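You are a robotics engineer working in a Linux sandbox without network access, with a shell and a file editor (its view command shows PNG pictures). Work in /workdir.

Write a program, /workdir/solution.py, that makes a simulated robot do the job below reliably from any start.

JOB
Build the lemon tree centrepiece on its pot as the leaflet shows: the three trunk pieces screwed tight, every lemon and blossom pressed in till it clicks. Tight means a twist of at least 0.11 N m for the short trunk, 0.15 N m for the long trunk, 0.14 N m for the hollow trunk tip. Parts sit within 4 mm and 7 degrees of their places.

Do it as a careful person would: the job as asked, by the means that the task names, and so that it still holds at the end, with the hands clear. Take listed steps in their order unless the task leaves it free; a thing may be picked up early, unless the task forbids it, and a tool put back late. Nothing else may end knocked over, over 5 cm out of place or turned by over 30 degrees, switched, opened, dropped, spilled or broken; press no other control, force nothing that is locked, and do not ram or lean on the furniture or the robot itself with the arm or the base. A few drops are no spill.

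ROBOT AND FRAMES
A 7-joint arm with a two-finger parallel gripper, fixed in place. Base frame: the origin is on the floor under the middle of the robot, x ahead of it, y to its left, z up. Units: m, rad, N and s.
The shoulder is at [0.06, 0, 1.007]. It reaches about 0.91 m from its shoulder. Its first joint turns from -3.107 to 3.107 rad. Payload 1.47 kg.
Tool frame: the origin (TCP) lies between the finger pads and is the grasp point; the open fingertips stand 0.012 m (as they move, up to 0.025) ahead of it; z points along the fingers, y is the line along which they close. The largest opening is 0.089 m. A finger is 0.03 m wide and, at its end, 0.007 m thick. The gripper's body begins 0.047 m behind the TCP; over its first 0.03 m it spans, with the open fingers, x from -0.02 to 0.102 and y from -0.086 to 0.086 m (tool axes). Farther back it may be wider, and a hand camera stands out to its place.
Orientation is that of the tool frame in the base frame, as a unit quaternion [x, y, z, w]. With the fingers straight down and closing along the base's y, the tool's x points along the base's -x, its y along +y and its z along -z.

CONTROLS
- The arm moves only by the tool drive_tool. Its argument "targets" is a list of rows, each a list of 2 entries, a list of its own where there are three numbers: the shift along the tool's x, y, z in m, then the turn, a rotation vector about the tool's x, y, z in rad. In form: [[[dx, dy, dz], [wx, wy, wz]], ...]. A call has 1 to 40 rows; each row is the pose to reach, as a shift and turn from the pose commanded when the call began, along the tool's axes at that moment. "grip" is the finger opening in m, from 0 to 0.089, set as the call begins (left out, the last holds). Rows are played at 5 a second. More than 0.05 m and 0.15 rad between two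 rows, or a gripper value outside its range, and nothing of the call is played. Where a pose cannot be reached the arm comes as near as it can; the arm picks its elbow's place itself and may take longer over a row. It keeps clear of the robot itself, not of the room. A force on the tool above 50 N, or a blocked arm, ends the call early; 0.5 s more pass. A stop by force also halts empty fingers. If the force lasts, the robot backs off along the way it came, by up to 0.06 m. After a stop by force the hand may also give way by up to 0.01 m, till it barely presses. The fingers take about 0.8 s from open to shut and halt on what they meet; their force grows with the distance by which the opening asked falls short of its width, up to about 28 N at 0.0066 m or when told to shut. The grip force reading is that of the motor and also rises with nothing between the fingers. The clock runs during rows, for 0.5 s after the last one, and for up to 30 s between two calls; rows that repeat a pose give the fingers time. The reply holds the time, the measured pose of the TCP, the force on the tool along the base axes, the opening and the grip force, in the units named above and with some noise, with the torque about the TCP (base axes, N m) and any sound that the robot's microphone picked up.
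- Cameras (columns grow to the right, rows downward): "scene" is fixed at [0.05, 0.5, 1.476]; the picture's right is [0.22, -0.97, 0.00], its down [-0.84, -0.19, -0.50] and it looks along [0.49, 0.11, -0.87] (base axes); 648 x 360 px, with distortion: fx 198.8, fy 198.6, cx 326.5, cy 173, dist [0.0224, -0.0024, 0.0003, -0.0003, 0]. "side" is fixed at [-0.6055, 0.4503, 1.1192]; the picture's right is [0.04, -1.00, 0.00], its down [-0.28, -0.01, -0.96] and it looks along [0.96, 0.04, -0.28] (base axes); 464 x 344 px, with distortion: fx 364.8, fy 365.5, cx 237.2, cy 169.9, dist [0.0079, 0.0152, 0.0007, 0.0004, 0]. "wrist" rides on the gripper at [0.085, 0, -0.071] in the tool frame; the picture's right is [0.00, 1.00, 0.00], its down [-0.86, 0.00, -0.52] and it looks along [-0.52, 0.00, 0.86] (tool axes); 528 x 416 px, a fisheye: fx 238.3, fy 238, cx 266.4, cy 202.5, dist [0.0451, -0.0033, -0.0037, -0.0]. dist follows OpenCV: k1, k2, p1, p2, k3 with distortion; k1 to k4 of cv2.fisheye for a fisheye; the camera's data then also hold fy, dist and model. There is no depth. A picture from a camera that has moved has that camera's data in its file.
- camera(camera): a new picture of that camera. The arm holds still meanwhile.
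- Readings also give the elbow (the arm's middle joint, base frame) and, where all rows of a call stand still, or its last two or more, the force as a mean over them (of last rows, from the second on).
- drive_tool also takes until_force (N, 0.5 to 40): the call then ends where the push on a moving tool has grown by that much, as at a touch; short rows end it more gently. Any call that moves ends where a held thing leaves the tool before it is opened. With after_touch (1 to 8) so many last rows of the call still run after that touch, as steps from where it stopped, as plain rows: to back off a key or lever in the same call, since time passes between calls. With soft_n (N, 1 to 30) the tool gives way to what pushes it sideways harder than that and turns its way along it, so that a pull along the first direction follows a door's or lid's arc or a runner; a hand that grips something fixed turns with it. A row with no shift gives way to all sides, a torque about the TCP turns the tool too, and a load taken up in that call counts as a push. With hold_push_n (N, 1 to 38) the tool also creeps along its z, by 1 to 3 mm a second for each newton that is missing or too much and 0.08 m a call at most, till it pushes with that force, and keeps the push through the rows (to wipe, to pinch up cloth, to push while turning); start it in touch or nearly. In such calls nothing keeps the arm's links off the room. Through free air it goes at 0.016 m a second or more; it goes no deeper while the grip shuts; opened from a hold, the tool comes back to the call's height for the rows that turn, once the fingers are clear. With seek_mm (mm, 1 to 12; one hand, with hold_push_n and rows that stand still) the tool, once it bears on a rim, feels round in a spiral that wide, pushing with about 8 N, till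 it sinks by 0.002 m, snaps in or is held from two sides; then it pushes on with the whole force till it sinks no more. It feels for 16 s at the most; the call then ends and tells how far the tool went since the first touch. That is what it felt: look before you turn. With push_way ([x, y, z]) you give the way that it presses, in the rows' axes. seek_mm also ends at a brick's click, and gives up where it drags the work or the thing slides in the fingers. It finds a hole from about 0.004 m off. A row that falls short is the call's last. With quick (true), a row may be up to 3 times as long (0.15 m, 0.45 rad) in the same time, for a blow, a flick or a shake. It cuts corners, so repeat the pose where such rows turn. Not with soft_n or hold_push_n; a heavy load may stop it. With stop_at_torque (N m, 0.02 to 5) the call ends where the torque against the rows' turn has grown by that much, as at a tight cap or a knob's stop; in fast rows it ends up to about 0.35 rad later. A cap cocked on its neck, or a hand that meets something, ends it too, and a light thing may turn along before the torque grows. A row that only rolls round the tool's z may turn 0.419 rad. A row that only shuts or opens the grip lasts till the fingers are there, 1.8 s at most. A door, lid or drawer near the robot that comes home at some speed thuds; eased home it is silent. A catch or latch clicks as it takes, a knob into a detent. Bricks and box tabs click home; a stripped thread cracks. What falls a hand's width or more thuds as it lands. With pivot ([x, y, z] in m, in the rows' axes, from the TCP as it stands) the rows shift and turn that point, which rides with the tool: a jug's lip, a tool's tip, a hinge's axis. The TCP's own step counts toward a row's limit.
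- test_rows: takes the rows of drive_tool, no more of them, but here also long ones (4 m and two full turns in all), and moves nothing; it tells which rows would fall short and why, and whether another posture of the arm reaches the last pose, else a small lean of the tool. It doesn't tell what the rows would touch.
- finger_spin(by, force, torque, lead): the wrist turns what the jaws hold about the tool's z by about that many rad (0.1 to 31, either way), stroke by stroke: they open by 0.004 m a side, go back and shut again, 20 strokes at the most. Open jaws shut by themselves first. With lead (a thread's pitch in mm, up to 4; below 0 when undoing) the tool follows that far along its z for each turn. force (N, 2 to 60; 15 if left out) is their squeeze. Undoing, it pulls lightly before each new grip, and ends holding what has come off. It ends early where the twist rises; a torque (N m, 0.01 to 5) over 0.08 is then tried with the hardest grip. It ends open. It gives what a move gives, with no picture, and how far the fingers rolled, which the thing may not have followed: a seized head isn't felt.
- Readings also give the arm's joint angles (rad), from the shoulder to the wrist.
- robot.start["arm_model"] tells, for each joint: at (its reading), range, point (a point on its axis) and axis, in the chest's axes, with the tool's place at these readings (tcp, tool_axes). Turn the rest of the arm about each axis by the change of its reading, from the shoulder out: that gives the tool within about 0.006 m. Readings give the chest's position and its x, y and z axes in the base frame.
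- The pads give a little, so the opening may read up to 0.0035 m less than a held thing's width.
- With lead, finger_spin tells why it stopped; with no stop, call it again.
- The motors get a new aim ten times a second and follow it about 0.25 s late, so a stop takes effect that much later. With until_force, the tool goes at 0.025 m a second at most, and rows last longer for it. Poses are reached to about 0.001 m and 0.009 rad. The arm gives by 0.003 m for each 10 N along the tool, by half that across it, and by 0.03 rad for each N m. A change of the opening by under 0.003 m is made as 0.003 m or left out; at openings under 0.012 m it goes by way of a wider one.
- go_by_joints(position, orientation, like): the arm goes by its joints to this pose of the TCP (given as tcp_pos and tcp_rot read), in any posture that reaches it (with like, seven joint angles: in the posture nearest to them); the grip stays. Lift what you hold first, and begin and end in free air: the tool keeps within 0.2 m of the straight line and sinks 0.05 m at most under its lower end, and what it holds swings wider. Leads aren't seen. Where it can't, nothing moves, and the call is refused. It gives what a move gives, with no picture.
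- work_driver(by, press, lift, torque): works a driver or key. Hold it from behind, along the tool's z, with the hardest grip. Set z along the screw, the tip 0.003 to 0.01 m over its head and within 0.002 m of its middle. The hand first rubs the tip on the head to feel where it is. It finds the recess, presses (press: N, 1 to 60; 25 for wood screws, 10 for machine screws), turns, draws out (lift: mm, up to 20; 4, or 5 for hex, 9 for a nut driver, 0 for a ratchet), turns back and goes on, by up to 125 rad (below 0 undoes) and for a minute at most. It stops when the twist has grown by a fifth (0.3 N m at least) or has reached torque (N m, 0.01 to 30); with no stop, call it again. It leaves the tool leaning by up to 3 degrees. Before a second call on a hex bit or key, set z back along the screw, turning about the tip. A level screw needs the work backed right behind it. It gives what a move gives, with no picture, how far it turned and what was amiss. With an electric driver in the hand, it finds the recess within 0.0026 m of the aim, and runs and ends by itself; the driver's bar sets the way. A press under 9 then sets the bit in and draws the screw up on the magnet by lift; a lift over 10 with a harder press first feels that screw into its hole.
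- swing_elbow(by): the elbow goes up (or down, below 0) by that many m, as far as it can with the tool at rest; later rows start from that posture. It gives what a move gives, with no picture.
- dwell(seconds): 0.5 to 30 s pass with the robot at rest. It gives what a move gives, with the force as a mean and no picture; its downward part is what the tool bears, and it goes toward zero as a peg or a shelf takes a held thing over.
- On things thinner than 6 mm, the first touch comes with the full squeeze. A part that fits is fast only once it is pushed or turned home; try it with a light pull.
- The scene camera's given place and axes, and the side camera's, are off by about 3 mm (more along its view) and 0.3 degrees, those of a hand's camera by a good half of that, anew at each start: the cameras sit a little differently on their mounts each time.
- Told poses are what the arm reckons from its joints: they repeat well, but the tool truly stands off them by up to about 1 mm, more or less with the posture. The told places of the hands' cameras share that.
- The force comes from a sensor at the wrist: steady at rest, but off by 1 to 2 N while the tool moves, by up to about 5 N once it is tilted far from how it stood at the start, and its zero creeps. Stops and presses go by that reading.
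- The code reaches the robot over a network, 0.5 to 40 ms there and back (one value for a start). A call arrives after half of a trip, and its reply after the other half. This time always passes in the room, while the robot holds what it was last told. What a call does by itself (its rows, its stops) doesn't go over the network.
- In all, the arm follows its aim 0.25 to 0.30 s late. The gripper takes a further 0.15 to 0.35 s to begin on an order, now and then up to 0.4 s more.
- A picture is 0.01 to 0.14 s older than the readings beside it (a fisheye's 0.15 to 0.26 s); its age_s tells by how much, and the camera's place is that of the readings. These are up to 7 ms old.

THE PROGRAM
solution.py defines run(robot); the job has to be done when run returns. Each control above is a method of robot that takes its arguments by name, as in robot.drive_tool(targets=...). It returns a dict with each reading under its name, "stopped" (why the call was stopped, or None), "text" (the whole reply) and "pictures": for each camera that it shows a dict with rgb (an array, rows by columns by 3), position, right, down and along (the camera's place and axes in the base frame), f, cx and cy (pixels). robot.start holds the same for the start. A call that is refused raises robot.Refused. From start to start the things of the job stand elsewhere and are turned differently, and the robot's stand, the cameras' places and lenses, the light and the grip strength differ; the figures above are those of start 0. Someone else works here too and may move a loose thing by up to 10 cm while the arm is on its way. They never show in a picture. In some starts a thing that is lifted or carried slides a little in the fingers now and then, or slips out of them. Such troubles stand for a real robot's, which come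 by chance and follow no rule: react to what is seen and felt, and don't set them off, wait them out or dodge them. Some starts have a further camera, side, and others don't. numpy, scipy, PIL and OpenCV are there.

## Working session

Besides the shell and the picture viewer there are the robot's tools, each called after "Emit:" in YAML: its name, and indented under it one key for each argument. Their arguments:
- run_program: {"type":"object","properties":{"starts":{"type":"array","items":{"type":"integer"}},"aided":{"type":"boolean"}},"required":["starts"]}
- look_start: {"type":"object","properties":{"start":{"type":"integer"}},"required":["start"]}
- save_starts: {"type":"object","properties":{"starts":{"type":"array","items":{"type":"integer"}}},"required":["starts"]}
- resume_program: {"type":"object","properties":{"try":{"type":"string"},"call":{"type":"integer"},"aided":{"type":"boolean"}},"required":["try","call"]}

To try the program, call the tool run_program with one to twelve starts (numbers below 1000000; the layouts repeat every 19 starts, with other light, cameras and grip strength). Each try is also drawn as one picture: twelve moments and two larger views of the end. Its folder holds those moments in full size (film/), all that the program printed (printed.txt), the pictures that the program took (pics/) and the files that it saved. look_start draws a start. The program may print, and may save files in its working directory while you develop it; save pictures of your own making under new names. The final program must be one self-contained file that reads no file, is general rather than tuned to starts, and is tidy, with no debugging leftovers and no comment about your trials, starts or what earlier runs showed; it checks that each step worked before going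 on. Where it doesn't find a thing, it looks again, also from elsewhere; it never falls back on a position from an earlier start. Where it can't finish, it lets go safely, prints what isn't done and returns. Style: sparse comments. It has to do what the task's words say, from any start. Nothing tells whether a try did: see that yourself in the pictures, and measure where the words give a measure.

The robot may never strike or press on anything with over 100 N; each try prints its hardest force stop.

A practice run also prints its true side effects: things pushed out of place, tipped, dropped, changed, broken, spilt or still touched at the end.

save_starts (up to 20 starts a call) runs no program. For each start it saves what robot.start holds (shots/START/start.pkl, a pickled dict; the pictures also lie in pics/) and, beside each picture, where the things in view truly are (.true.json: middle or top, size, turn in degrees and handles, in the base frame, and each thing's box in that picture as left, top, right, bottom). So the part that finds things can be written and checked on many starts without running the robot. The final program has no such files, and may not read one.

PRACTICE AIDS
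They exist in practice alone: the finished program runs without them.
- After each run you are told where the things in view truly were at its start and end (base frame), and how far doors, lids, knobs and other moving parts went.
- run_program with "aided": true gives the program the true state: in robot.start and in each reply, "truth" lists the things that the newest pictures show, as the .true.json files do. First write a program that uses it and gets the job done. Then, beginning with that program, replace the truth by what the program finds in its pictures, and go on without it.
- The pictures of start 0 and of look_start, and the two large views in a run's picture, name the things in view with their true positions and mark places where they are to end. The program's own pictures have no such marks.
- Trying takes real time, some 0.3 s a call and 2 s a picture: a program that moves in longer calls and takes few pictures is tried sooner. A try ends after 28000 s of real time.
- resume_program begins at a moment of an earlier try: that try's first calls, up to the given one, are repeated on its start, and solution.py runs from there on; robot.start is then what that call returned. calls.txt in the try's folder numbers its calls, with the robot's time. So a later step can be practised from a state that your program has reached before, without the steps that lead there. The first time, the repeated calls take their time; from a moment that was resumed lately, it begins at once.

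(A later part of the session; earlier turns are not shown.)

```bash
cd /workdir; cat src/a_core.py src/b_view.py src/c_kit.py
```

```text
"""Builds the lemon tree centrepiece, guided by the wrist camera and the force sensor."""
from contextlib import suppress
from copy import copy
from dataclasses import dataclass, field
from itertools import combinations, product

import cv2
import numpy as np
from scipy import ndimage
from scipy.optimize import least_squares
from scipy.spatial.distance import cdist
from scipy.spatial.transform import Rotation, Slerp

UP = np.array([0.0, 0.0, 1.0])


class Trouble(Exception):
    """A step did not work."""


class Refusal(Trouble):
    """The robot would not make a move."""


# ---------------------------------------------------------------- geometry

def rot(vector):
    return cv2.Rodrigues(np.asarray(vector, float))[0]


def rotvec(matrix):
    return Rotation.from_matrix(matrix).as_rotvec()


def unit(v):
    return v / (np.linalg.norm(v, axis=-1, keepdims=True) + 1e-12)


def wrap(angle, period=2 * np.pi):
    return (angle + period / 2) % period - period / 2


def level(angle):
    """The horizontal unit vector, or vectors, with this bearing."""
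    angle = np.asarray(angle, float)
    return np.stack([np.cos(angle), np.sin(angle), 0 * angle], -1)


def bearing(v):
    return np.arctan2(v[..., 1], v[..., 0])


def apart(a, b):
    return np.sqrt((a[..., 0] - b[..., 0]) ** 2 + (a[..., 1] - b[..., 1]) ** 2)


def between(a, b):
    return np.arccos(np.clip(a @ b, -1, 1))


def swing(a, b):
    """The smallest rotation that takes direction a to direction b."""
    return rot(unit(np.cross(a, b)) * between(a, b))


def ramp(x, low, high):
    return np.clip((x - low) / (high - low), 0, 1)


# ---------------------------------------------------------------- the robot's shape

SHOULDER = np.array([0.06, 0.0, 1.007])
JOINT_AXES = np.array([[0, 0, 1.0], [0, 1, 0]] * 3 + [[0, 0, 1]])
JOINT_POINTS = SHOULDER + [[0, 0, 0], [0, 0, 0], [0, 0, 0.293], [0.0525, 0, 0.293],
                           [-0.025, 0, 0.6355], [-0.025, 0, 0.6355], [-0.101, 0, 0.7325]]
UPRIGHT_TCP = SHOULDER + [-0.101, 0, 0.8825]
JOINT_LOW = np.array([-3.0, -0.58, -3.0, 0.62, -3.0, -1.55, -2.97])
JOINT_HIGH = np.array([3.0, 1.95, 3.0, 3.1, 3.0, 3.0, 2.97])
LENS = np.array([0.085, 0.0, -0.071])
SIGHT = np.array([-0.516, 0.0, 0.857])
WIDEST = 0.089
PICK_GAP = 0.016
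RELEASE_GAP = 0.006


def heading(p):
    return bearing(p - SHOULDER)


def orientation(yaw, tilt=0.0):
    """Fingers down with the camera on the side 'yaw'; a positive tilt raises the camera."""
    return rot([0, 0, yaw]) @ np.diag([1.0, -1.0, -1.0]) @ rot([0, tilt, 0])


def forward(q):
    turn, shift, points, axes = np.eye(3), np.zeros(3), [], []
    for axis, point, angle in zip(JOINT_AXES, JOINT_POINTS, q):
        points.append(turn @ point + shift)
        axes.append(turn @ axis)
        step = rot(axis * angle)
        shift = turn @ (point - step @ point) + shift
        turn = turn @ step
    return turn @ UPRIGHT_TCP + shift, turn * [-1, -1, 1], np.array(points), np.array(axes)


def posture(p, R, near=None):
    """Joint angles that reach a pose with the elbow up, or near the given ones; None if there are none."""
    if np.linalg.norm(p - 0.247 * R[:, 2] - SHOULDER) > 0.725:
        return None
    h = heading(p - 0.247 * R[:, 2])
    q = np.array([h, 0.3, 0, 1.7, 0, 1.1, wrap(h - np.arctan2(R[0, 1], -R[1, 1]))]) if near is None else near
    for _ in range(30):
        tcp, turn, points, axes = forward(q)
        error = np.r_[p - tcp, 0.3 * rotvec(R @ turn.T)]
        if np.linalg.norm(error) < 1e-4:
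            q[[4, 6]] = wrap(q[[4, 6]])
            return q if np.all((q > JOINT_LOW) & (q < JOINT_HIGH)) else None
        J = np.vstack([np.cross(axes, tcp - points).T, 0.3 * axes.T])
        J[:, 2] = 0
        step = J.T @ np.linalg.solve(J @ J.T + 1e-5 * np.eye(6), error)
        q = q + step * min(1.0, 0.5 / np.abs(step).max())
        q[3] = max(q[3], 0.5)
    return None


def fingertip(width):
    """How far the fingertips stand ahead of the TCP: they swing on links as they close."""
    return np.sqrt(0.055 ** 2 - (width / 2 - 0.009) ** 2) - 0.030


def finger_boxes(width):
    """The finger on the side of +y, as boxes (x, y and z ranges) in the tool frame."""
    w, tip = width / 2, fingertip(width)
    knuckle = np.arcsin((w - 0.009) / 0.055) + 0.42
    return [((-0.015, 0.015), (w, w + 0.008), (tip - 0.008, tip)),
            ((-0.015, 0.015), (w, w + 0.014), (tip - 0.024, tip - 0.008)),
            ((-0.015, 0.015), (w, w + 0.021), (tip - 0.038, tip - 0.024)),
            ((-0.0175, 0.0175), (w + 0.002, w + 0.021), (-0.075, tip - 0.038)),
            ((-0.01, 0.01), (w + 0.002, w + 0.033), (-0.075, tip - 0.044)),
            ((-0.009, 0.009), (0.03, 0.035 + 0.056 * np.sin(knuckle)), (-0.091, 0.056 * np.cos(knuckle) - 0.085))]


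PALM = ((-0.02, 0.022), (-0.056, 0.056), (-0.077, -0.047))
PALM_SLICES = [(PALM[0], (y, y + 0.028), PALM[2]) for y in (-0.056, -0.028, 0, 0.028)]
CAMERA_BOX = ((0.02, 0.102), (-0.05, 0.05), (-0.11, -0.047))
WRIST_BOX = ((-0.047, 0.04), (-0.055, 0.055), (-0.25, -0.077))


def box_surface(box, step):
    ticks = [np.linspace(a, b, int(np.ceil((b - a) / step)) + 1) for a, b in box]
    points = np.stack(np.meshgrid(*ticks, indexing="ij"), -1).reshape(-1, 3)
    return points[np.isclose(points[..., None], np.array(box)).any((1, 2))]


# ---------------------------------------------------------------- pictures

TABLE_TINT = np.array([1.0, 0.83, 0.57])


def table_colour(views, tint, tolerances):
    """The colour of the table top in these pictures, or None where little of it shows."""
    pixels = np.concatenate([v.rgb[::3, ::3][v.usable[::3, ::3]] for v in views]) + 1
    pixels = pixels[(pixels[:, 0] > 80) & (pixels[:, 0] < 250)]
    hue = np.log(pixels[:, 1:] / pixels[:, :1])
    for spread in tolerances:
        alike = pixels[(np.abs(hue - np.log(tint[1:])) < [spread, 2 * spread]).all(1)]
        if len(alike) < 400:
            return None
        tint = np.median(alike / alike[:, :1], 0)
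    return tint * np.median(alike[:, 0])


class View:
    """A wrist picture with its geometry and its maps of the kit's colours."""

    def __init__(self, picture, tcp, tool, width, mount, tint):
        self.rgb = picture["rgb"].astype(np.float32)
        self.focal = np.array([picture["f"], picture["fy"]])
        self.centre = np.array([picture["cx"], picture["cy"]])
        self.dist = np.r_[np.asarray(picture["dist"])[::-1], 1.0]
        self.tcp, self.tool = tcp, tool
        self.remount(mount)
        rows, cols = np.indices(self.rgb.shape[:2])
        self.usable = np.hypot(cols - self.centre[0], rows - self.centre[1]) < 1.14 * self.focal[0]
        self.round_fingers = self.usable = self.free_of([tcp + box_surface(box, 0.02) @ tool.T for box in PALM_SLICES])
        self.usable = self.free_of([tcp + box_surface(box, 0.02) * [1, side, 1] @ tool.T
                                    for box in finger_boxes(width) for side in (-1, 1)])
        self.classify(tint)

    def remount(self, mount):
        """mount: the camera's place and its rotation vector in the tool frame."""
        self.eye, self.axes = self.tcp + self.tool @ mount[:3], self.tool @ rot(mount[3:])
        return self

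    def project(self, points):
        p = (points - self.eye) @ self.axes
        off_axis = np.hypot(p[..., 0], p[..., 1]) + 1e-12
        angle = np.minimum(np.arctan2(off_axis, p[..., 2]), 1.6)
        scale = angle * np.polyval(self.dist, angle ** 2) / off_axis
        return self.centre + self.focal * p[..., :2] * scale[..., None]

    def ray(self, pixels):
        p = (pixels - self.centre) / self.focal
        radius = np.linalg.norm(p, axis=-1, keepdims=True)
        angle = radius
        for _ in range(5):
            angle = radius / np.polyval(self.dist, angle ** 2)
        return np.concatenate([np.sin(angle) * unit(p), np.cos(angle)], -1) @ self.axes.T

    def on_plane(self, pixels, z):
        ray = self.ray(pixels)
        return self.eye + ray * (z - self.eye[2]) / np.minimum(ray[..., 2:], -1e-3)

    def free_of(self, bodies):
        """The usable pixels that none of these convex bodies covers."""
        mask = self.usable.astype(np.uint8)
        for points in bodies:
            cv2.fillConvexPoly(mask, cv2.convexHull(self.project(points).round().astype(np.int32)), 0)
        return cv2.erode(mask, np.ones((3, 3), np.uint8)) > 0

    def limited_to(self, usable):
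        view = copy(self)
        view.usable, view.maps = usable, dict(self.maps, usable=usable * np.uint8(255))
        return view

    def past(self, parts):
        """This view without what these parts cover."""
        return self.limited_to(self.free_of([p.base + s @ p.turn.T for p in parts for s in p.kind.skins]))

    def classify(self, tint):
        rgb = cv2.GaussianBlur(self.rgb, (0, 0), 0.6)
        table = table_colour([self], tint, [0.04])
        self.light = 170.0 if table is None else table[0]
        n = rgb / (tint * self.light).astype(np.float32) + 0.02
        bright = n[..., :2].mean(-1)
        green, blue = np.log(n[..., 1] / n[..., 0]), np.log(n[..., 2] / n[..., 1])
        # Where the red channel is at its limit, yellow and beige look greener than they are.
        green -= ramp(rgb[..., 0], 235, 253) * np.clip(green, 0, 0.2)
        maps = {
            "yellow": ramp(-blue, 0.35, 0.7) * ramp(-green, -0.24, -0.14) * ramp(bright, 0.22, 0.34),
            "green": ramp(green, 0.17, 0.29) * ramp(-blue, -0.42, -0.28) * ramp(-bright, -1.2, -0.95),
            "white": ramp(blue, 0.1, 0.22) * ramp(bright, 0.55, 0.8) * ramp(green, -0.02, 0.04),
            "steel": ramp(blue, 0.06, 0.16) * ramp(green, -0.03, 0.03) * ramp(bright, 0.2, 0.3),
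            "brown": ramp(-green, 0.025, 0.085) * ramp(-bright, -0.85, -0.65) * ramp(blue, -0.5, -0.3),
            "orange": ramp(-blue, 0.15, 0.35) * ramp(-green, -0.1, -0.03) * ramp(bright, 0.2, 0.3),
            "dark": ramp(-bright, -0.15, -0.08),
            "table": ramp(-abs(green), -0.08, -0.05) * ramp(-abs(blue), -0.22, -0.13) * ramp(bright, 0.4, 0.55)}
        self.maps = {name: (255 * share).astype(np.uint8) for name, share in dict(maps, usable=self.usable).items()}

    def sample(self, image, pixels):
        """Values of a map, given by name or as an array, at these pixels."""
        if isinstance(image, str):
            return self.sample(self.maps[image], pixels) / np.float32(255)
        grid = pixels.reshape(-1, pixels.shape[-2] if pixels.ndim > 2 else 1, 2).astype(np.float32)
        values = cv2.remap(image, grid, None, cv2.INTER_LINEAR)
        return values.reshape(pixels.shape[:-1] + image.shape[2:])


# ---------------------------------------------------------------- the kit

TABLE = 0.74
TRAY = 0.018
STEM = 0.012
DECK = 0.016
HUB = 0.03
STUD = 0.046
SOCKET = 0.013
THREAD = 0.005
PITCH = 0.00125


@dataclass(eq=False)
class Shape:
    """A convex solid of revolution, or a flat disc, of one colour. cover: a shape that may hide it."""
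    colour: str
    profile: list
    offset: tuple = (0.0, 0.0, 0.0)
    cover: "Shape" = None

    def __post_init__(self):
        ring = level(np.linspace(0, 2 * np.pi, 48, endpoint=False))
        self.points = np.concatenate([r * ring + h * UP for r, h in self.profile]) + self.offset


def skin(profile, step=0.004):
    """Points all over a solid of revolution."""
    profile = np.array([(0, profile[0][1])] + profile + [(0, profile[-1][1])])
    arc = np.r_[0, np.cumsum(np.linalg.norm(np.diff(profile, axis=0), axis=1))]
    marks = np.r_[np.arange(0, arc[-1], step), arc[1], arc[-2]]
    return np.concatenate([r * level(np.linspace(0, 2 * np.pi, int(7 * r / step) + 1, endpoint=False)) + h * UP
                           for r, h in zip(*(np.interp(marks, arc, c) for c in profile.T))])


@dataclass(eq=False)
class Kind:
    """shapes: what shows in a picture; solids: the profiles of what takes up room;
    rests: the height of its foot and the slope of its axis, for each way that it may lie."""
    name: str
    shapes: list
    solids: list
    width: float = 0.0
    grip_height: float = 0.0
    grip_depth: float = 0.0
    period: float = 0.0
    rests: tuple = ()

    def __post_init__(self):
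        self.body = max(self.shapes, key=lambda shape: np.ptp(shape.points, axis=0).prod())
        radii, heights = np.array(self.body.profile).T
        self.middle = np.average(heights, weights=radii ** 2)
        self.skins = [skin(profile) for profile in self.solids]
        self.points = np.concatenate(self.skins)
        self.cylinders = [((0, s[:, 0].max()), (s[:, 2].min(), s[:, 2].max())) for s in self.skins]
        self.radius, self.height = self.points[:, 0].max(), self.points[:, 2].max()


@dataclass(eq=False)
class Part:
    kind: Kind
    base: np.ndarray
    turn: np.ndarray = field(default_factory=lambda: np.eye(3))
    match: float = 0.0
    fast: bool = False

    @property
    def axis(self):
        return self.turn[:, 2]

    @property
    def upright(self):
        return self.axis[2] > 0.95

    @property
    def points(self):
        return self.base + self.kind.points @ self.turn.T

    @property
    def middle(self):
        return self.at(self.kind.middle)

    def at(self, height):
        return self.base + height * self.axis

    def end_for_end(self):
        return Part(self.kind, 2 * self.middle - self.base, resting(-self.axis), self.match)

    def carried(self, p, R):
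        """This part, given in a frame, as it stands when that frame has the pose p, R."""
        return Part(self.kind, p + R @ self.base, R @ self.turn, self.match)

    def seen_from(self, p, R):
        return self.carried(-R.T @ p, R.T)


def rod(radius, low, high):
    return [(radius, low), (radius, high)]


def peg(radius, length):
    return [(radius - 0.0007, 0), (radius, 0.0007), (radius, length)]


def sockets(radius, count, first=0.0):
    return [radius * level(first + 2 * np.pi * i / count) + DECK * UP for i in range(count)]


def trunk(name, radius, length, grip_height, grip_depth, stud=True):
    body, rest = rod(radius, 0, length), rod(0.004, length, length + STUD)
    top = Shape("steel", rest) if stud else Shape("dark", [(0.0045, length)])
    slope = (0.004 - radius) / STUD
    rests = [(radius, 0)] + [(radius - slope * length, slope)] * (stud and length < STUD)
    return Kind(name, [Shape("brown", body), top], [body] + [rest] * stud, 2 * radius, grip_height, grip_depth,
                rests=rests)


def wreath(name, radius, yellow, white):
    hub = rod(0.0155, DECK, HUB)
    shapes = [Shape("yellow", [(0.0093, 0)], s) for s in yellow] + [Shape("white", [(0.0072, 0)], s) for s in white]
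    shapes += [Shape("brown", hub), Shape("dark", [(0.0043, HUB)])] + [Shape("dark", [(0.0043, 0)], s) for s in yellow]
    return Kind(name, shapes, [rod(radius, 0, DECK), hub], 0.031, 0.025, 0.006, 2 * np.pi / len(yellow))


def lemon(name, leaves, grip_depth):
    slope = np.linspace(-1.4, 0.98, 18)
    body = list(zip(0.0235 * np.cos(slope) ** 0.94, 0.044 + 0.029 * np.sin(slope))) + [(0.002, 0.0775)]
    stem = peg(0.00425, 0.016)
    peel = Shape("yellow", body)
    return Kind(name, [peel, Shape("green", stem, cover=peel)], [body, stem] + leaves, 0.047, 0.044, grip_depth,
                rests=[(0.0235, 0)])


LOWER_SOCKETS, BLOSSOM_SOCKETS, UPPER_SOCKETS = sockets(0.063, 4), sockets(0.07, 4, np.pi / 4), sockets(0.044, 3)
POT = Kind("pot", [Shape("green", [(0.0616, 0.0687)])],
           [[(0.058, 0)] + rod(0.071, 0.056, 0.071), rod(0.004, 0.07, 0.086)])
SHORT_TRUNK = trunk("short trunk", 0.014, 0.032, 0.022, 0.01)
LONG_TRUNK = trunk("long trunk", 0.0125, 0.06, 0.051, 0.011)
TRUNK_TIP = trunk("trunk tip", 0.011, 0.046, 0.032, 0.013, stud=False)
LARGE_WREATH = wreath("large wreath", 0.088, LOWER_SOCKETS, BLOSSOM_SOCKETS)
SMALL_WREATH = wreath("small wreath", 0.06, UPPER_SOCKETS, [])
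LEMON = lemon("lemon", [], 0.018)
LEAFY_LEMON = lemon("leafy lemon", [rod(0.024, 0.07, 0.095)], 0.012)
PETALS = [(0.014, 0.049)]
BLOSSOM = Kind("blossom", [Shape("green", peg(0.0026, STEM), cover=Shape("green", [(0.0065, STEM)] + PETALS)),
                           Shape("green", rod(0.006, STEM, 0.036), cover=Shape("white", [(0.008, 0.033)] + PETALS)),
                           Shape("orange", rod(0.0036, 0.045, 0.051))],
               [rod(0.007, 0, 0.04), [(0.009, 0.04), (0.017, 0.047), (0.017, 0.052)]], 0.031, 0.046, 0.01,
               rests=[(0.003, 0.25)])
TRUNKS, WREATHS, LEMONS = (SHORT_TRUNK, LONG_TRUNK, TRUNK_TIP), (LARGE_WREATH, SMALL_WREATH), (LEMON, LEAFY_LEMON)
PICKS = LEMONS + (BLOSSOM,)


def resting(axis):
    """The turn of a part that lies with this axis: its y stays level."""
    return rot(bearing(axis) * UP) @ rot([0, between(axis, UP), 0])


def outline(view, shape, base, turn):
    """Points on a shape's outline in a view, in the part's frame, with their outward normals in the picture."""
    pixels = view.project(base + shape.points @ turn.T)
    hull = cv2.convexHull(pixels.astype(np.float32), returnPoints=False)[:, 0]
    hull = np.r_[hull, hull[0]]
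    edges = np.diff(pixels[hull], axis=0)
    arc = np.r_[0, np.cumsum(np.linalg.norm(edges, axis=1))]
    marks = np.linspace(0, arc[-1], int(np.clip(arc[-1] / 2.5, 8, 120)), endpoint=False)
    points = np.stack([np.interp(marks, arc, c) for c in shape.points[hull].T], -1)
    return points, unit(edges[np.searchsorted(arc, marks, "right") - 1] @ [[0, -1], [1, 0]])


def find_edges(view, colour, pixels, normals, reach):
    """How far along each normal the colour ends, and how clearly."""
    steps = np.arange(-reach - 2, reach + 2.1, 0.5)
    line = pixels[:, None] + steps[:, None] * normals[:, None]
    inside, rgb = view.sample(colour, line), view.sample(view.rgb, line)
    ends = inside[:, :-8] * (1 - inside[:, 8:]) * view.sample("usable", line[:, 4:-4])
    contrast = np.linalg.norm(rgb[:, 6:-2] - rgb[:, 2:-6], axis=-1)
    rows = np.arange(len(pixels))
    best = np.clip((ends * contrast).argmax(1), 1, ends.shape[1] - 2)
    left, middle, right = (contrast[rows, best + i] for i in (-1, 0, 1))
    shift = np.clip(0.5 * (right - left) / np.maximum(2 * middle - left - right, 1e-3), -1, 1)
    return steps[4 + best] + 0.5 * shift, ends[rows, best] * ramp(middle, 4, 15)


def trace(part, view, reach):
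    """The part's outline in a view: its points, their normals, the edges found there and their weights."""
    found = []
    for shape in part.kind.shapes:
        points, normals = outline(view, shape, part.base, part.turn)
        pixels = view.project(part.base + points @ part.turn.T)
        gaps, weights = find_edges(view, shape.colour, pixels, normals, reach)
        shown = view.sample("usable", pixels) > 0.5
        if shape.cover:
            hull = cv2.convexHull(view.project(part.base + shape.cover.points @ part.turn.T).astype(np.float32))
            shown &= [cv2.pointPolygonTest(hull, pixel, False) < 0 for pixel in pixels.tolist()]
        found.append([a[shown] for a in (points, normals, pixels + gaps[:, None] * normals, weights)])
    return [np.concatenate(a) for a in zip(*found)]


def fit(guess, views, spread, frame=np.eye(3), reaches=(7, 4, 2.5, 2)):
    """The pose near a guess that suits the outlines best. spread: the doubt in shift and turn, in frame's axes."""
    spread = np.r_[spread, 0.3] + 1e-9

    def posed(x):
        x = x * spread
        turn = rot(frame @ x[3:6]) @ guess.turn
        return Part(guess.kind, guess.base + frame @ x[:3] + guess.kind.grip_height * (guess.axis - turn[:, 2]), turn)

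    def misses(x):
        part = posed(x)
        return np.concatenate([((v.project(part.base + points @ part.turn.T) - edges) * normals).sum(1)
                               for v, (points, normals, edges, _) in zip(views, traces)]) + x[6] * spread[6]

    x = np.zeros(7)
    for reach in reaches:
        traces = [trace(posed(x), v, reach) for v in views]
        clear = np.concatenate([t[3] for t in traces])
        miss = misses(x)
        J = np.stack([(misses(x + step) - miss) / 0.01 for step in 0.01 * np.eye(7)], 1)
        for scale in reach * np.array([0.6, 0.4, 0.25, 0.25]):
            weights = clear / (1 + (miss / scale) ** 2) ** 2
            step = -np.linalg.solve((J.T * weights) @ J + np.eye(7), J.T @ (weights * miss) + x)
            x, miss = x + step, miss + J @ step
    part = posed(x)
    part.match = (clear * (np.abs(miss) < 1)).sum() / (len(clear) + 5)
    return part


def is_gone(part, view):
    """Whether the view shows the bare table, or a tray, where the part's body should be."""
    shape = Shape("green", rod(0.06, 0, DECK)) if part.kind in WREATHS else part.kind.body
    middle = shape.points.mean(0)
    pixels = view.project(part.base + (middle + 0.6 * (shape.points - middle)) @ part.turn.T)
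    usable, own, table, tray = (view.sample(name, pixels).mean() for name in ("usable", shape.colour, "table", "brown"))
    return usable > 0.8 and own < 0.1 and table + tray > 0.8


def calibrate(pot, views, mount):
    """The camera's mount and the pot's place that together explain the pot's outline in all views."""
    def misses(x):
        seen = [((v.remount(x[:6]).project(x[6:] + points) - edges) * normals).sum(1) * clear
                for v, (points, normals, edges, clear) in zip(views, traces)]
        return np.concatenate(seen + [(x[:6] - mount) / 0.01])

    x = np.r_[mount, pot.base]
    for reach in (10, 6, 3, 2, 2):
        traces = [trace(Part(POT, x[6:]), v.remount(x[:6]), reach) for v in views]
        x = least_squares(misses, x, loss="cauchy", f_scale=reach / 5, x_scale=1e-3).x
    return x[:6], Part(POT, x[6:])
```

```bash
cd /workdir; cat src/d_chart.py src/e_hand.py src/f_room.py
```

```text
# ---------------------------------------------------------------- finding things

class Chart:
    """What several views agree on, in level slices over a patch of the table."""

    def __init__(self, views, centre, half_size, step=0.004):
        self.views, self.step, self.layers = views, step, {}
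        ticks = np.arange(-half_size, half_size + step / 2, step)
        self.grid = np.stack(np.meshgrid(centre[0] + ticks, centre[1] + ticks, [0.0]), -1)[:, :, 0]

    def past(self, parts):
        chart = copy(self)
        chart.views, chart.layers = [view.past(parts) for view in self.views], {}
        return chart

    def layer(self, colour, z):
        """The share of the views that see this colour toward each point at height z."""
        if (colour, z) not in self.layers:
            points, votes, total = self.grid[::4, ::4] + z * UP, 0, 0.1
            for view in self.views:
                coarse = np.dstack([view.project(points), 0.09 / ((points - view.eye) ** 2).sum(-1)])
                fine = cv2.warpAffine(coarse.astype(np.float32), 4 * np.eye(2, 3), self.grid.shape[:2])
                weight = view.sample("usable", fine[..., :2]) * fine[..., 2]
                votes, total = votes + weight * view.sample(colour, fine[..., :2]), total + weight
            self.layers[colour, z] = votes / total
        return self.layers[colour, z]

    def share(self, colour, height, region, turn=0.0):
        """The mean of a slice over a region round each point; region(along, across) or an outer radius or two radii."""
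        ticks = self.step * np.arange(-int(0.25 / self.step), int(0.25 / self.step) + 1)
        x, y = np.meshgrid(ticks, ticks)
        if callable(region):
            kernel = region(x * np.cos(turn) + y * np.sin(turn), y * np.cos(turn) - x * np.sin(turn))
        else:
            inner, outer = region if isinstance(region, tuple) else (0, region)
            kernel = (np.hypot(x, y) >= inner) & (np.hypot(x, y) <= outer)
        used = np.maximum(abs(x), abs(y)) <= np.maximum(abs(x), abs(y))[kernel].max()
        kernel = kernel[np.ix_(used.any(1), used.any(0))]
        return np.clip(cv2.filter2D(self.layer(colour, TABLE + height), -1, kernel / kernel.sum()), 0, 1)

    def peaks(self, score, least, gap, count=12):
        score = score.copy()
        for _ in range(count):
            index = np.unravel_index(score.argmax(), score.shape)
            if score[index] < least:
                return
            yield self.grid[index] + TABLE * UP, score[index]
            score[apart(self.grid, self.grid[index]) < gap] = 0

    def standing(self, kind):
        """How much each point looks like the foot of an upright part of this kind."""
        share = self.share
        if kind is POT:
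            return np.sqrt(share("green", 0.069, 0.055) * share("white", 0.069, (0.063, 0.07)))
        if kind in WREATHS:
            r = kind.radius
            return (share("green", 0.012, (r - 0.014, r - 0.004)) * share("brown", 0.024, 0.012)
                    * (1 - share("green", 0.012, (r + 0.012, r + 0.024))))
        if kind in LEMONS:
            return share("yellow", 0.044, 0.02) * np.sqrt(1 - share("yellow", 0.044, (0.028, 0.04)))
        if kind is BLOSSOM:
            return np.cbrt(share("white", 0.049, (0.005, 0.012)) * share("green", 0.022, 0.004)
                           * share("orange", 0.049, 0.002)) * (1 - share("white", 0.049, (0.021, 0.03))) * (
                               1 - share("green", 0.016, (0.018, 0.03)))
        r, length = kind.solids[0][1]
        body = np.sqrt(share("brown", 0.008, r - 0.002) * share("brown", length - 0.006, r - 0.002))
        return body * (1 - share("brown", length - 0.006, (r + 0.005, r + 0.014))) * (
            1 - share("green", 0.016, (0.022, 0.034)))

    def table_top(self):
        """The corners of the table top."""
        bare = cv2.morphologyEx((self.layer("table", TABLE) > 0.6).astype(np.uint8), cv2.MORPH_OPEN, np.ones((3, 3)))
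        labels, _ = ndimage.label(bare)
        sizes = np.bincount(labels.ravel())
        large = (labels > 0) & (sizes[labels] > 0.15 * sizes[1:].max(initial=0))
        if not large.any():
            raise Trouble("the table was not found")
        return cv2.boxPoints(cv2.minAreaRect(self.grid[large][:, :2].astype(np.float32)))

    def within(self, points):
        """The part of the chart under these points and between them."""
        corners = cv2.convexHull(((points[:, :2] - self.grid[0, 0, :2]) / self.step).round().astype(np.int32))
        return cv2.fillConvexPoly(np.zeros(self.grid.shape[:2], np.uint8), corners, 1) > 0

    def leaflet(self, ahead):
        """The middle of the leaflet's foot, and the way that it leans."""
        def best(turn):
            score = (self.share("white", 0.008, lambda a, b: (abs(a - 0.015) < 0.012) & (abs(b) < 0.21), turn)
                     * self.share("table", 0, lambda a, b: (abs(a + 0.015) < 0.012) & (abs(b) < 0.21), turn))
            foot, value = next(self.peaks(score, 0, 1))
            return value, turn, foot

        _, turn, _ = max(map(best, ahead + np.arange(-1.3, 1.31, 0.1)))
        value, turn, foot = max(map(best, turn + np.arange(-0.06, 0.07, 0.02)))
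        note("leaflet", foot, turn, value)  # DEV
        return foot, turn

    def trays(self, table):
        wood = self.layer("brown", TABLE + TRAY) + 0.5 * self.layer("yellow", TABLE + TRAY) > 0.45
        wood = (wood & table).astype(np.uint8)
        size = int(0.07 / self.step)
        wood = cv2.morphologyEx(wood, cv2.MORPH_OPEN, cv2.getStructuringElement(cv2.MORPH_ELLIPSE, (size, size)))
        wood = cv2.dilate(wood, np.ones((9, 9))) * (self.layer("table", TABLE + TRAY) < 0.7)
        return self.grid[::2, ::2][wood[::2, ::2] > 0] + (TABLE + TRAY) * UP

    def upright(self, kind, area):
        """Upright parts of this kind that the views suggest, with how well their outlines match."""
        score = self.standing(kind) * area
        for foot, value in self.peaks(score, 0.15 if kind is BLOSSOM else 0.22, 0.035, 3 if kind in WREATHS else 12):
            part = Part(kind, foot)
            if kind in WREATHS:
                part = turned_to_match(part, self.views)
            spread = [0.004, 0.004, 0.003 if kind in LEMONS else 0.001, 0, 0, 0.1 * bool(kind.period)]
            part = fit(part, self.views, spread, reaches=(4, 2.5, 2))
            part.match = np.sqrt(part.match * value) * ramp(part.base[2] - TABLE, -0.009, -0.004)
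            yield part

    def lying(self, kind, height, slope, turn):
        """How much each point looks like the middle of a part that lies with this bearing."""
        score, shapes = 1.0, [kind.body, kind.body.cover] if kind is BLOSSOM else kind.shapes
        for shape in (s for s in shapes if len(s.profile) > 1):
            radii, along = np.array(shape.profile).T
            z = round(height + along.mean() * np.sin(slope), 3)
            along = along - kind.middle

            def within(margin):
                return lambda a, b: ((abs(a - along.mean()) <= np.ptp(along) / 2 + margin)
                                     & (abs(b) <= np.interp(a, along, radii) + margin))

            if shape is kind.body:
                score *= self.share(shape.colour, z, within(0), turn) * (1 - self.share(
                    shape.colour, z, lambda a, b: within(0.014)(a, b) & ~within(0.005)(a, b), turn))
            else:
                score *= 0.4 + 0.6 * np.sqrt(self.share(shape.colour, z, within(0.001), turn))
        return score

    def toppled(self, kind, area):
        """Lying parts of this kind that the views suggest, with how well their outlines match."""
        turns, trust = np.arange(24) * np.pi / 12, 0.65 if kind is BLOSSOM else 1.0
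        for floor, (height, slope) in product((0, TRAY), kind.rests):
            scores = np.array([self.lying(kind, floor + height, slope, turn) for turn in turns]) * area
            for middle, _ in self.peaks(scores.max(0), 0.1, 0.025, 8):
                values = scores.reshape(len(turns), -1)[:, apart(self.grid, middle).argmin()]
                for i in values.argmax() - np.array([0, 12]):
                    foot = middle - kind.middle * level(turns[i]) + (floor + height) * UP
                    part = Part(kind, foot, resting(level(turns[i]) * np.cos(slope) + np.sin(slope) * UP))
                    part = fit(part, self.views, [0.004, 0.004, 0.002, 0.1, 0.1, 0.15], reaches=(4, 2.5, 2))
                    yield Part(kind, part.base, resting(part.axis), trust * np.sqrt(part.match * values[i]))


def turned_to_match(part, views):
    """A wreath turned so that its yellow sockets lie where the views show them."""
    angles = np.arange(0, part.kind.period, 0.02)
    spots = [s.offset for s in part.kind.shapes if s.colour == "yellow"]
    points = np.array([part.base + spots @ (part.turn @ rot(a * UP)).T for a in angles])
    votes = sum(v.sample(cv2.blur(v.maps["yellow"] * v.usable / 255, (9, 9)), v.project(points)).sum(1) for v in views)
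    votes = ndimage.gaussian_filter1d(votes, 5, mode="wrap")
    return Part(part.kind, part.base, part.turn @ rot(wrap(angles[votes.argmax()], part.kind.period) * UP))


def leafiness(part, views):
    """How much green stands round a lemon's top, away from its axis; a little where the top is hidden."""
    tuft, stalk = (part.base + skin(rod(radius, 0.074, 0.088)) @ part.turn.T for radius in (0.017, 0.0055))
    shares = []
    for view in views:
        usable = view.limited_to(view.free_of([stalk])).sample("usable", view.project(tuft))
        if usable.mean() > 0.4:
            shares.append((usable * view.sample("green", view.project(tuft))).sum() / usable.sum())
    return np.quantile(shares or [0.03], 0.6)


def identify(chart, area, wanted):
    """The parts in a chart that best account for the wanted kinds."""
    def ranked(parts, least):
        kept = []
        for part in sorted(parts, key=lambda p: -p.match):
            if part.match > least and all(apart(part.middle, p.middle) > max(1.5 * part.kind.radius, 0.03) for p in kept):
                kept.append(part)
        return kept

    def toppled(kind, taken):
        return list(chart.toppled(kind, np.all([area] + [~chart.within(p.points) for p in taken], axis=0)))

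    def best(kind, count, least, sure):
        parts = ranked(chart.upright(kind, area), least) if count else []
        certain = [p for p in parts if p.match > sure]
        if len(certain) < count and kind.rests:
            parts = ranked(parts + toppled(kind, certain + found), least)
        return parts[:count]

    def best_set(choices):
        sets = [[p for p in parts if p] for parts in product(*(ranked(c, 0.35)[:4] + [None] for c in choices))]
        return max((s for s in sets if all(apart(a.middle, b.middle) > 0.02 for a, b in combinations(s, 2))),
                   key=lambda s: sum(p.match for p in s))

    found = []
    for kind in WREATHS:
        found += best(kind, wanted.count(kind), 0.35, 0.35)
    chart = chart.past(found)
    lemons = best(LEMON, wanted.count(LEMON) + wanted.count(LEAFY_LEMON), 0.42, 0.6)
    if lemons and LEAFY_LEMON in wanted:
        # Leaves may be taken for the stem of a lemon that lies.
        ways = [(way, i) for i, p in enumerate(lemons) for way in ([p] if p.upright else [p, p.end_for_end()])]
        green = np.array([leafiness(way, chart.views) for way, _ in ways])
        if green.max() > (0.02 if len(lemons) > wanted.count(LEMON) else 0.06) or LEMON not in wanted:
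            way, i = ways[(green * (green > 0.02)).argmax()]
            lemons[i] = Part(LEAFY_LEMON, way.base, way.turn, way.match)
    found += lemons
    found += best(BLOSSOM, wanted.count(BLOSSOM), 0.14, 0.23)
    kinds = [kind for kind in TRUNKS if kind in wanted]
    choices = [list(chart.upright(kind, area)) for kind in kinds]
    if sum(p.match > 0.57 for p in best_set(choices)) < len(kinds):
        choices = [parts + toppled(kind, found) for parts, kind in zip(choices, kinds)]
    return found + best_set(choices)


# ---------------------------------------------------------------- the hand

STILL = [[0.0] * 3] * 2


class Hand:
    """The robot's controls in base coordinates."""

    def __init__(self, robot):
        self.robot, self.reading = robot, robot.start
        lens = robot.start["pictures"]["wrist"]
        axes = np.array([lens["right"], lens["down"], lens["along"]]).T
        self.mount = np.r_[(lens["position"] - self.p) @ self.R, rotvec(self.R.T @ axes)]
        self.tint, self.clicks = TABLE_TINT, 0

    @property
    def p(self):
        return np.array(self.reading["tcp_pos"])

    @property
    def R(self):
        return Rotation.from_quat(self.reading["tcp_rot"]).as_matrix()

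    @property
    def width(self):
        return self.reading["width"]

    @property
    def force(self):
        return np.array(self.reading.get("mean force", self.reading["force"]))

    @property
    def twist(self):
        return self.reading["ft_torque"][2]

    @property
    def joints(self):
        return np.array(self.reading["joint angles"])

    def call(self, control, **arguments):
        try:
            self.reading = getattr(self.robot, control)(**arguments)
        except self.robot.Refused as refusal:
            raise Refusal(f"{control} was refused: {refusal}")
        self.clicks += any(line.startswith("heard") and "snap" in line for line in self.reading["text"].splitlines())
        return self.reading["stopped"]

    def jump(self, p, R):
        q = posture(p, R)
        if q is None:
            raise Refusal("a pose is out of reach")
        if self.call("go_by_joints", position=p.tolist(), orientation=Rotation.from_matrix(R).as_quat().tolist(),
                     like=q.tolist()):
            raise Trouble("the arm was stopped on its way")

    def shift(self, shift, turn=np.zeros(3), step=0.03, rest=0, **options):
        """Moves in a straight line; tells whether something stopped it."""
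        count = min(int(max(np.linalg.norm(shift) / step, np.linalg.norm(turn) / 0.12)) + 1, 40 - rest)
        rows = [[(shift @ self.R * i / count).tolist(), (turn @ self.R * i / count).tolist()]
                for i in range(1, count + 1)]
        return self.call("drive_tool", targets=rows + rows[-1:] * rest, **options)

    def go(self, p, R=None, **options):
        return self.shift(p - self.p, turn=np.zeros(3) if R is None else rotvec(R @ self.R.T), **options)

    def slide(self, shift, step=0.03):
        if self.shift(shift, step=step):
            raise Trouble("the hand was stopped on its way")

    def follow(self, poses, step):
        """Moves through these poses, by at most one step a row."""
        places, turns = zip((self.p, self.R), *poses)
        places, turns = np.array(places), Rotation.from_matrix(np.array(turns))
        lengths = np.maximum(np.linalg.norm(np.diff(places, axis=0), axis=1) / step,
                             (turns[1:] * turns[:-1].inv()).magnitude() / 0.13)
        arc = np.r_[0, np.cumsum(lengths + 1e-6)]
        marks = np.linspace(0, arc[-1], int(arc[-1]) + 2)[1:]
        track = list(zip(np.stack([np.interp(marks, arc, c) for c in places.T], -1), Slerp(arc, turns)(marks).as_matrix()))
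        for i in range(0, len(track), 40):
            rows = [[((p - self.p) @ self.R).tolist(), rotvec(self.R.T @ R).tolist()] for p, R in track[i:i + 40]]
            if self.call("drive_tool", targets=rows) or not self.is_at(*track[i:i + 40][-1], 0.012):
                raise Trouble("the hand was stopped on its way")

    def is_at(self, p, R, tolerance):
        return np.linalg.norm(p - self.p) < tolerance and np.linalg.norm(rotvec(R @ self.R.T)) < 8 * tolerance

    def steer(self, point, target, tolerance=0.00035):
        """Brings a point, given in the tool frame, to a target. Small steps overshoot, so they are cut short."""
        for _ in range(4):
            error = target - self.p - self.R @ point
            size = np.linalg.norm(error)
            if size < tolerance:
                return
            if self.shift(error * (1 if size > 0.002 else 0.55), step=0.012, rest=2, until_force=6):
                raise Trouble("the hand met something")

    def grip(self, width):
        self.call("drive_tool", targets=[STILL], grip=float(min(width, WIDEST)))

    def look(self):
        self.call("dwell", seconds=0.8)
        picture = self.robot.camera(camera="wrist")["pictures"]["wrist"]
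        return View(picture, self.p, self.R, self.width, self.mount, self.tint)


# ---------------------------------------------------------------- room to move

def leaflet_points(foot, turn):
    along, up = np.meshgrid(np.arange(-0.22, 0.221, 0.01), np.arange(0, 0.311, 0.01))
    edge = foot + along.reshape(-1, 1) * level(turn + np.pi / 2)
    up = up.reshape(-1, 1)
    return np.r_[edge + up * (np.sin(0.5) * level(turn) + np.cos(0.5) * UP), edge + (0.19 - 0.14 * up) * level(turn)
                 + up * np.cos(0.5) * UP]


def fence_points(corners):
    """A wall round the far sides of the table, for whatever stands beyond them."""
    middle, points = corners.mean(0), []
    for a, b in zip(corners, np.roll(corners, 1, 0)):
        outward = unit((a + b) / 2 - middle)
        if outward @ unit(SHOULDER[:2] - middle) < 0.6:
            points += [[*p, z] for p in np.linspace(a, b, 50) + 0.06 * outward for z in np.arange(TABLE, 1.0, 0.025)]
    return np.array(points)


def box_gap(coordinates, boxes):
    boxes = np.array(boxes)
    outside = np.maximum(boxes[..., :1] - coordinates, coordinates - boxes[..., 1:]).clip(0)
    return np.sqrt((outside ** 2).sum(1).min(initial=1.0))


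def clearance(cloud, p, R, width, held=None, floor=TABLE):
    """The least distance from the hand, and what it holds, to a level floor and to these points."""
    boxes = finger_boxes(width) + [PALM, CAMERA_BOX, WRIST_BOX]
    x, y, z = local = R.T @ (cloud - p).T
    x, y, z = local = local[:, (abs(x - 0.01) < 0.13) & (abs(y) < 0.125) & (abs(z + 0.07) < 0.21)]
    ends = np.array(boxes) * R[2, :, None]
    lowest = min(ends.min(2).sum(1).min(), (ends * [[1], [-1], [1]]).min(2).sum(1).min())
    gap = min(p[2] + lowest - floor, box_gap(np.array([x, abs(y), z]), boxes))
    if held is not None:
        x, y, z = held.turn.T @ (local - held.base[:, None])
        gap = min(gap, held.carried(p, R).points[:, 2].min() - floor,
                  box_gap(np.array([np.hypot(x, y), z]), held.kind.cylinders))
    return gap


def forearm_clearance(cloud, q):
    joints = forward(q)[2]
    spine = np.r_[np.linspace(joints[3], joints[4], 10), joints[6:]]
    return cdist(cloud[cloud[:, 2] > spine[:, 2].min() - 0.1], spine).min(initial=1.0) - 0.06


def is_askew(held):
    return abs(held.axis[1]) > 0.2


def span(held, half_width):
    """From where to where a part lies across the way of fingers this wide."""
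    x, y, z = held.points.T
    y = y[(abs(x) < half_width) & (z < fingertip(0) + 0.004)]
    return y.min(), y.max()


def opening(held):
    """How wide the fingers open to come round a part."""
    return 2 * np.abs(span(held, 0.02)).max() + 0.009 if is_askew(held) else held.kind.width + PICK_GAP


def grip_on(part, R, depth, aside=0.0):
    """The pose in the tool frame of a part that is gripped with this orientation, so far behind the fingertips."""
    contact = [aside, 0, fingertip(part.kind.width) - depth]
    held = part.seen_from(part.at(part.kind.grip_height) - R @ contact, R)
    if is_askew(held):
        low, high = span(held, 0.015)
        held.base += [0, -(low + high) / 2, fingertip(min(high - low, WIDEST)) - fingertip(part.kind.width)]
    return held


def tool_pose(part, held):
    """Where the tool is when the part that it holds has this pose."""
    R = part.turn @ held.turn.T
    return part.base - R @ held.base, R


def spun(part, angle):
    return Part(part.kind, part.base, part.turn @ rot(angle * UP), part.match)


def way_in(part, R):
    """The direction from which the hand comes: from above, or along its fingers if the part lies."""
    return UP if part.upright else -R[:, 2]


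def ease(cloud, part, held, width):
    """How freely the hand can come to a part, or with it: 0 or less where it cannot."""
    p, R = tool_pose(part, held)
    way = way_in(part, R)
    places = [p + s * way for s in (0, 0.025, 0.06)] + [p + 0.06 * way + 0.04 * UP] * (not part.upright)
    near, gap = cloud[apart(cloud, p - 0.08 * R[:, 2]) < 0.15 + 0.2 * np.hypot(*R[:2, 2])], 1.0
    for place in places:
        gap = min(gap, clearance(near, place, R, width))
        if gap < 0.0025:
            return gap - 0.0025
    q = posture(p, R)
    outward = 0.005 * unit(p - 0.247 * R[:, 2] - SHOULDER)
    if q is None or abs(q[5]) < 0.2 or forearm_clearance(cloud, q) < 0.005:
        return -1.0
    if any(posture(place + outward, R) is None for place in places[::2]):
        return -1.0
    awkward = 0.1 * abs(q[6]) / np.pi + 0.3 * ramp(abs(q[6]), 2.5, 3) + 0.5 * ramp(-abs(q[5]), -0.5, 0)
    return (min(gap / 0.01, 1) + 0.3 * min(gap / 0.03, 1)) * (1 - 0.7 * awkward)


def lowest_pass(cloud, p, R, width, held, floor, margin):
    """The least height, not under p, from which upward the hand keeps this margin."""
    near = cloud[apart(cloud, p - 0.08 * R[:, 2]) < 0.16 + 0.15 * np.hypot(*R[:2, 2])]
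    z = near[:, 2].max(initial=floor) + 0.14
    while z > p[2]:
        spare = min(clearance(near, np.r_[p[:2], z], R, width, held, floor), 0.04) - margin
        if spare < 0.002:
            break
        z -= spare
    return max(z, p[2])


def within_reach(p, R, near=None):
    """The pose's place, drawn toward the middle of the arm's range if need be, and the joint angles there."""
    for share in np.arange(0, 0.25, 0.015):
        place = p + share * np.sign(0.45 - apart(p, SHOULDER)) * level(heading(p))
        q = posture(place, R, near)
        if q is not None:
            return place, q
    return p, None


def route(cloud, start, q0, end, width, held):
    """Poses that lead from over the start to over the end, and then down to it; None where that way is not free."""
    (p0, R0), (p1, R1), q1 = start, end, posture(*end)
    count = int(max(abs(q1 - q0)[:6].max() / 0.04, abs(q1 - q0)[6] / 0.12)) + 2
    joints = np.linspace(q0, q1, count)
    places, turns = map(np.array, zip(start, *(forward(q)[:2] for q in joints[1:])))
    # A part is carried low. The empty hand passes over the height of any part, wherever that may stand by now.
    places[1:-1, 2] = min(p0[2], p1[2]) if held else np.linspace(p0[2], p1[2], count)[1:-1]
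    floor = TABLE + (0.08 if held is None and apart(p0, p1) > 0.12 else 0)
    margins = np.minimum(0.022, 0.008 + 0.004 * np.minimum(np.arange(count), np.arange(count)[::-1]))
    heights = ndimage.maximum_filter1d([lowest_pass(cloud, p, R, width, held, floor, margin)
                                        for p, R, margin in zip(places, turns, margins)], 3)
    places[:, 2] = np.minimum(np.maximum.accumulate(heights), np.maximum.accumulate(heights[::-1])[::-1])
    poses = []
    for p, R, q in zip(places, turns, joints):
        p, q = within_reach(p, R, q)
        if q is None or min(clearance(cloud, p, R, width, held), forearm_clearance(cloud, q)) < 0.004:
            return None
        poses.append((p, R))
    descent = np.linspace(poses[-1][0], p1, 12)
    return poses + [end] if min(clearance(cloud, p, R1, width, held) for p in descent) > 0.001 else None


def journey(cloud, start, q0, end, width, held):
    """The routes that lead to a pose, by way of an easy pose high over the table if need be; or none."""
    q1 = posture(*end)
    if q1 is None or min(clearance(cloud, *end, width, held), forearm_clearance(cloud, q1) - 0.003) < 0.001:
        return []
    if direct := route(cloud, start, q0, end, width, held):
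        return [direct]
    for (p, _), q in product((end, start), (q1, q0)):
        for radius, z in ((0.45, 1.0), (0.4, 1.15)):
            hub = np.r_[(SHOULDER + radius * level(heading(p)))[:2], z], orientation(heading(p) - np.clip(q[6], -2.7, 2.7))
            if second := route(cloud, hub, posture(*hub), end, width, held):
                if first := route(cloud, start, q0, hub, width, held):
                    return [first, second]
    return []
```

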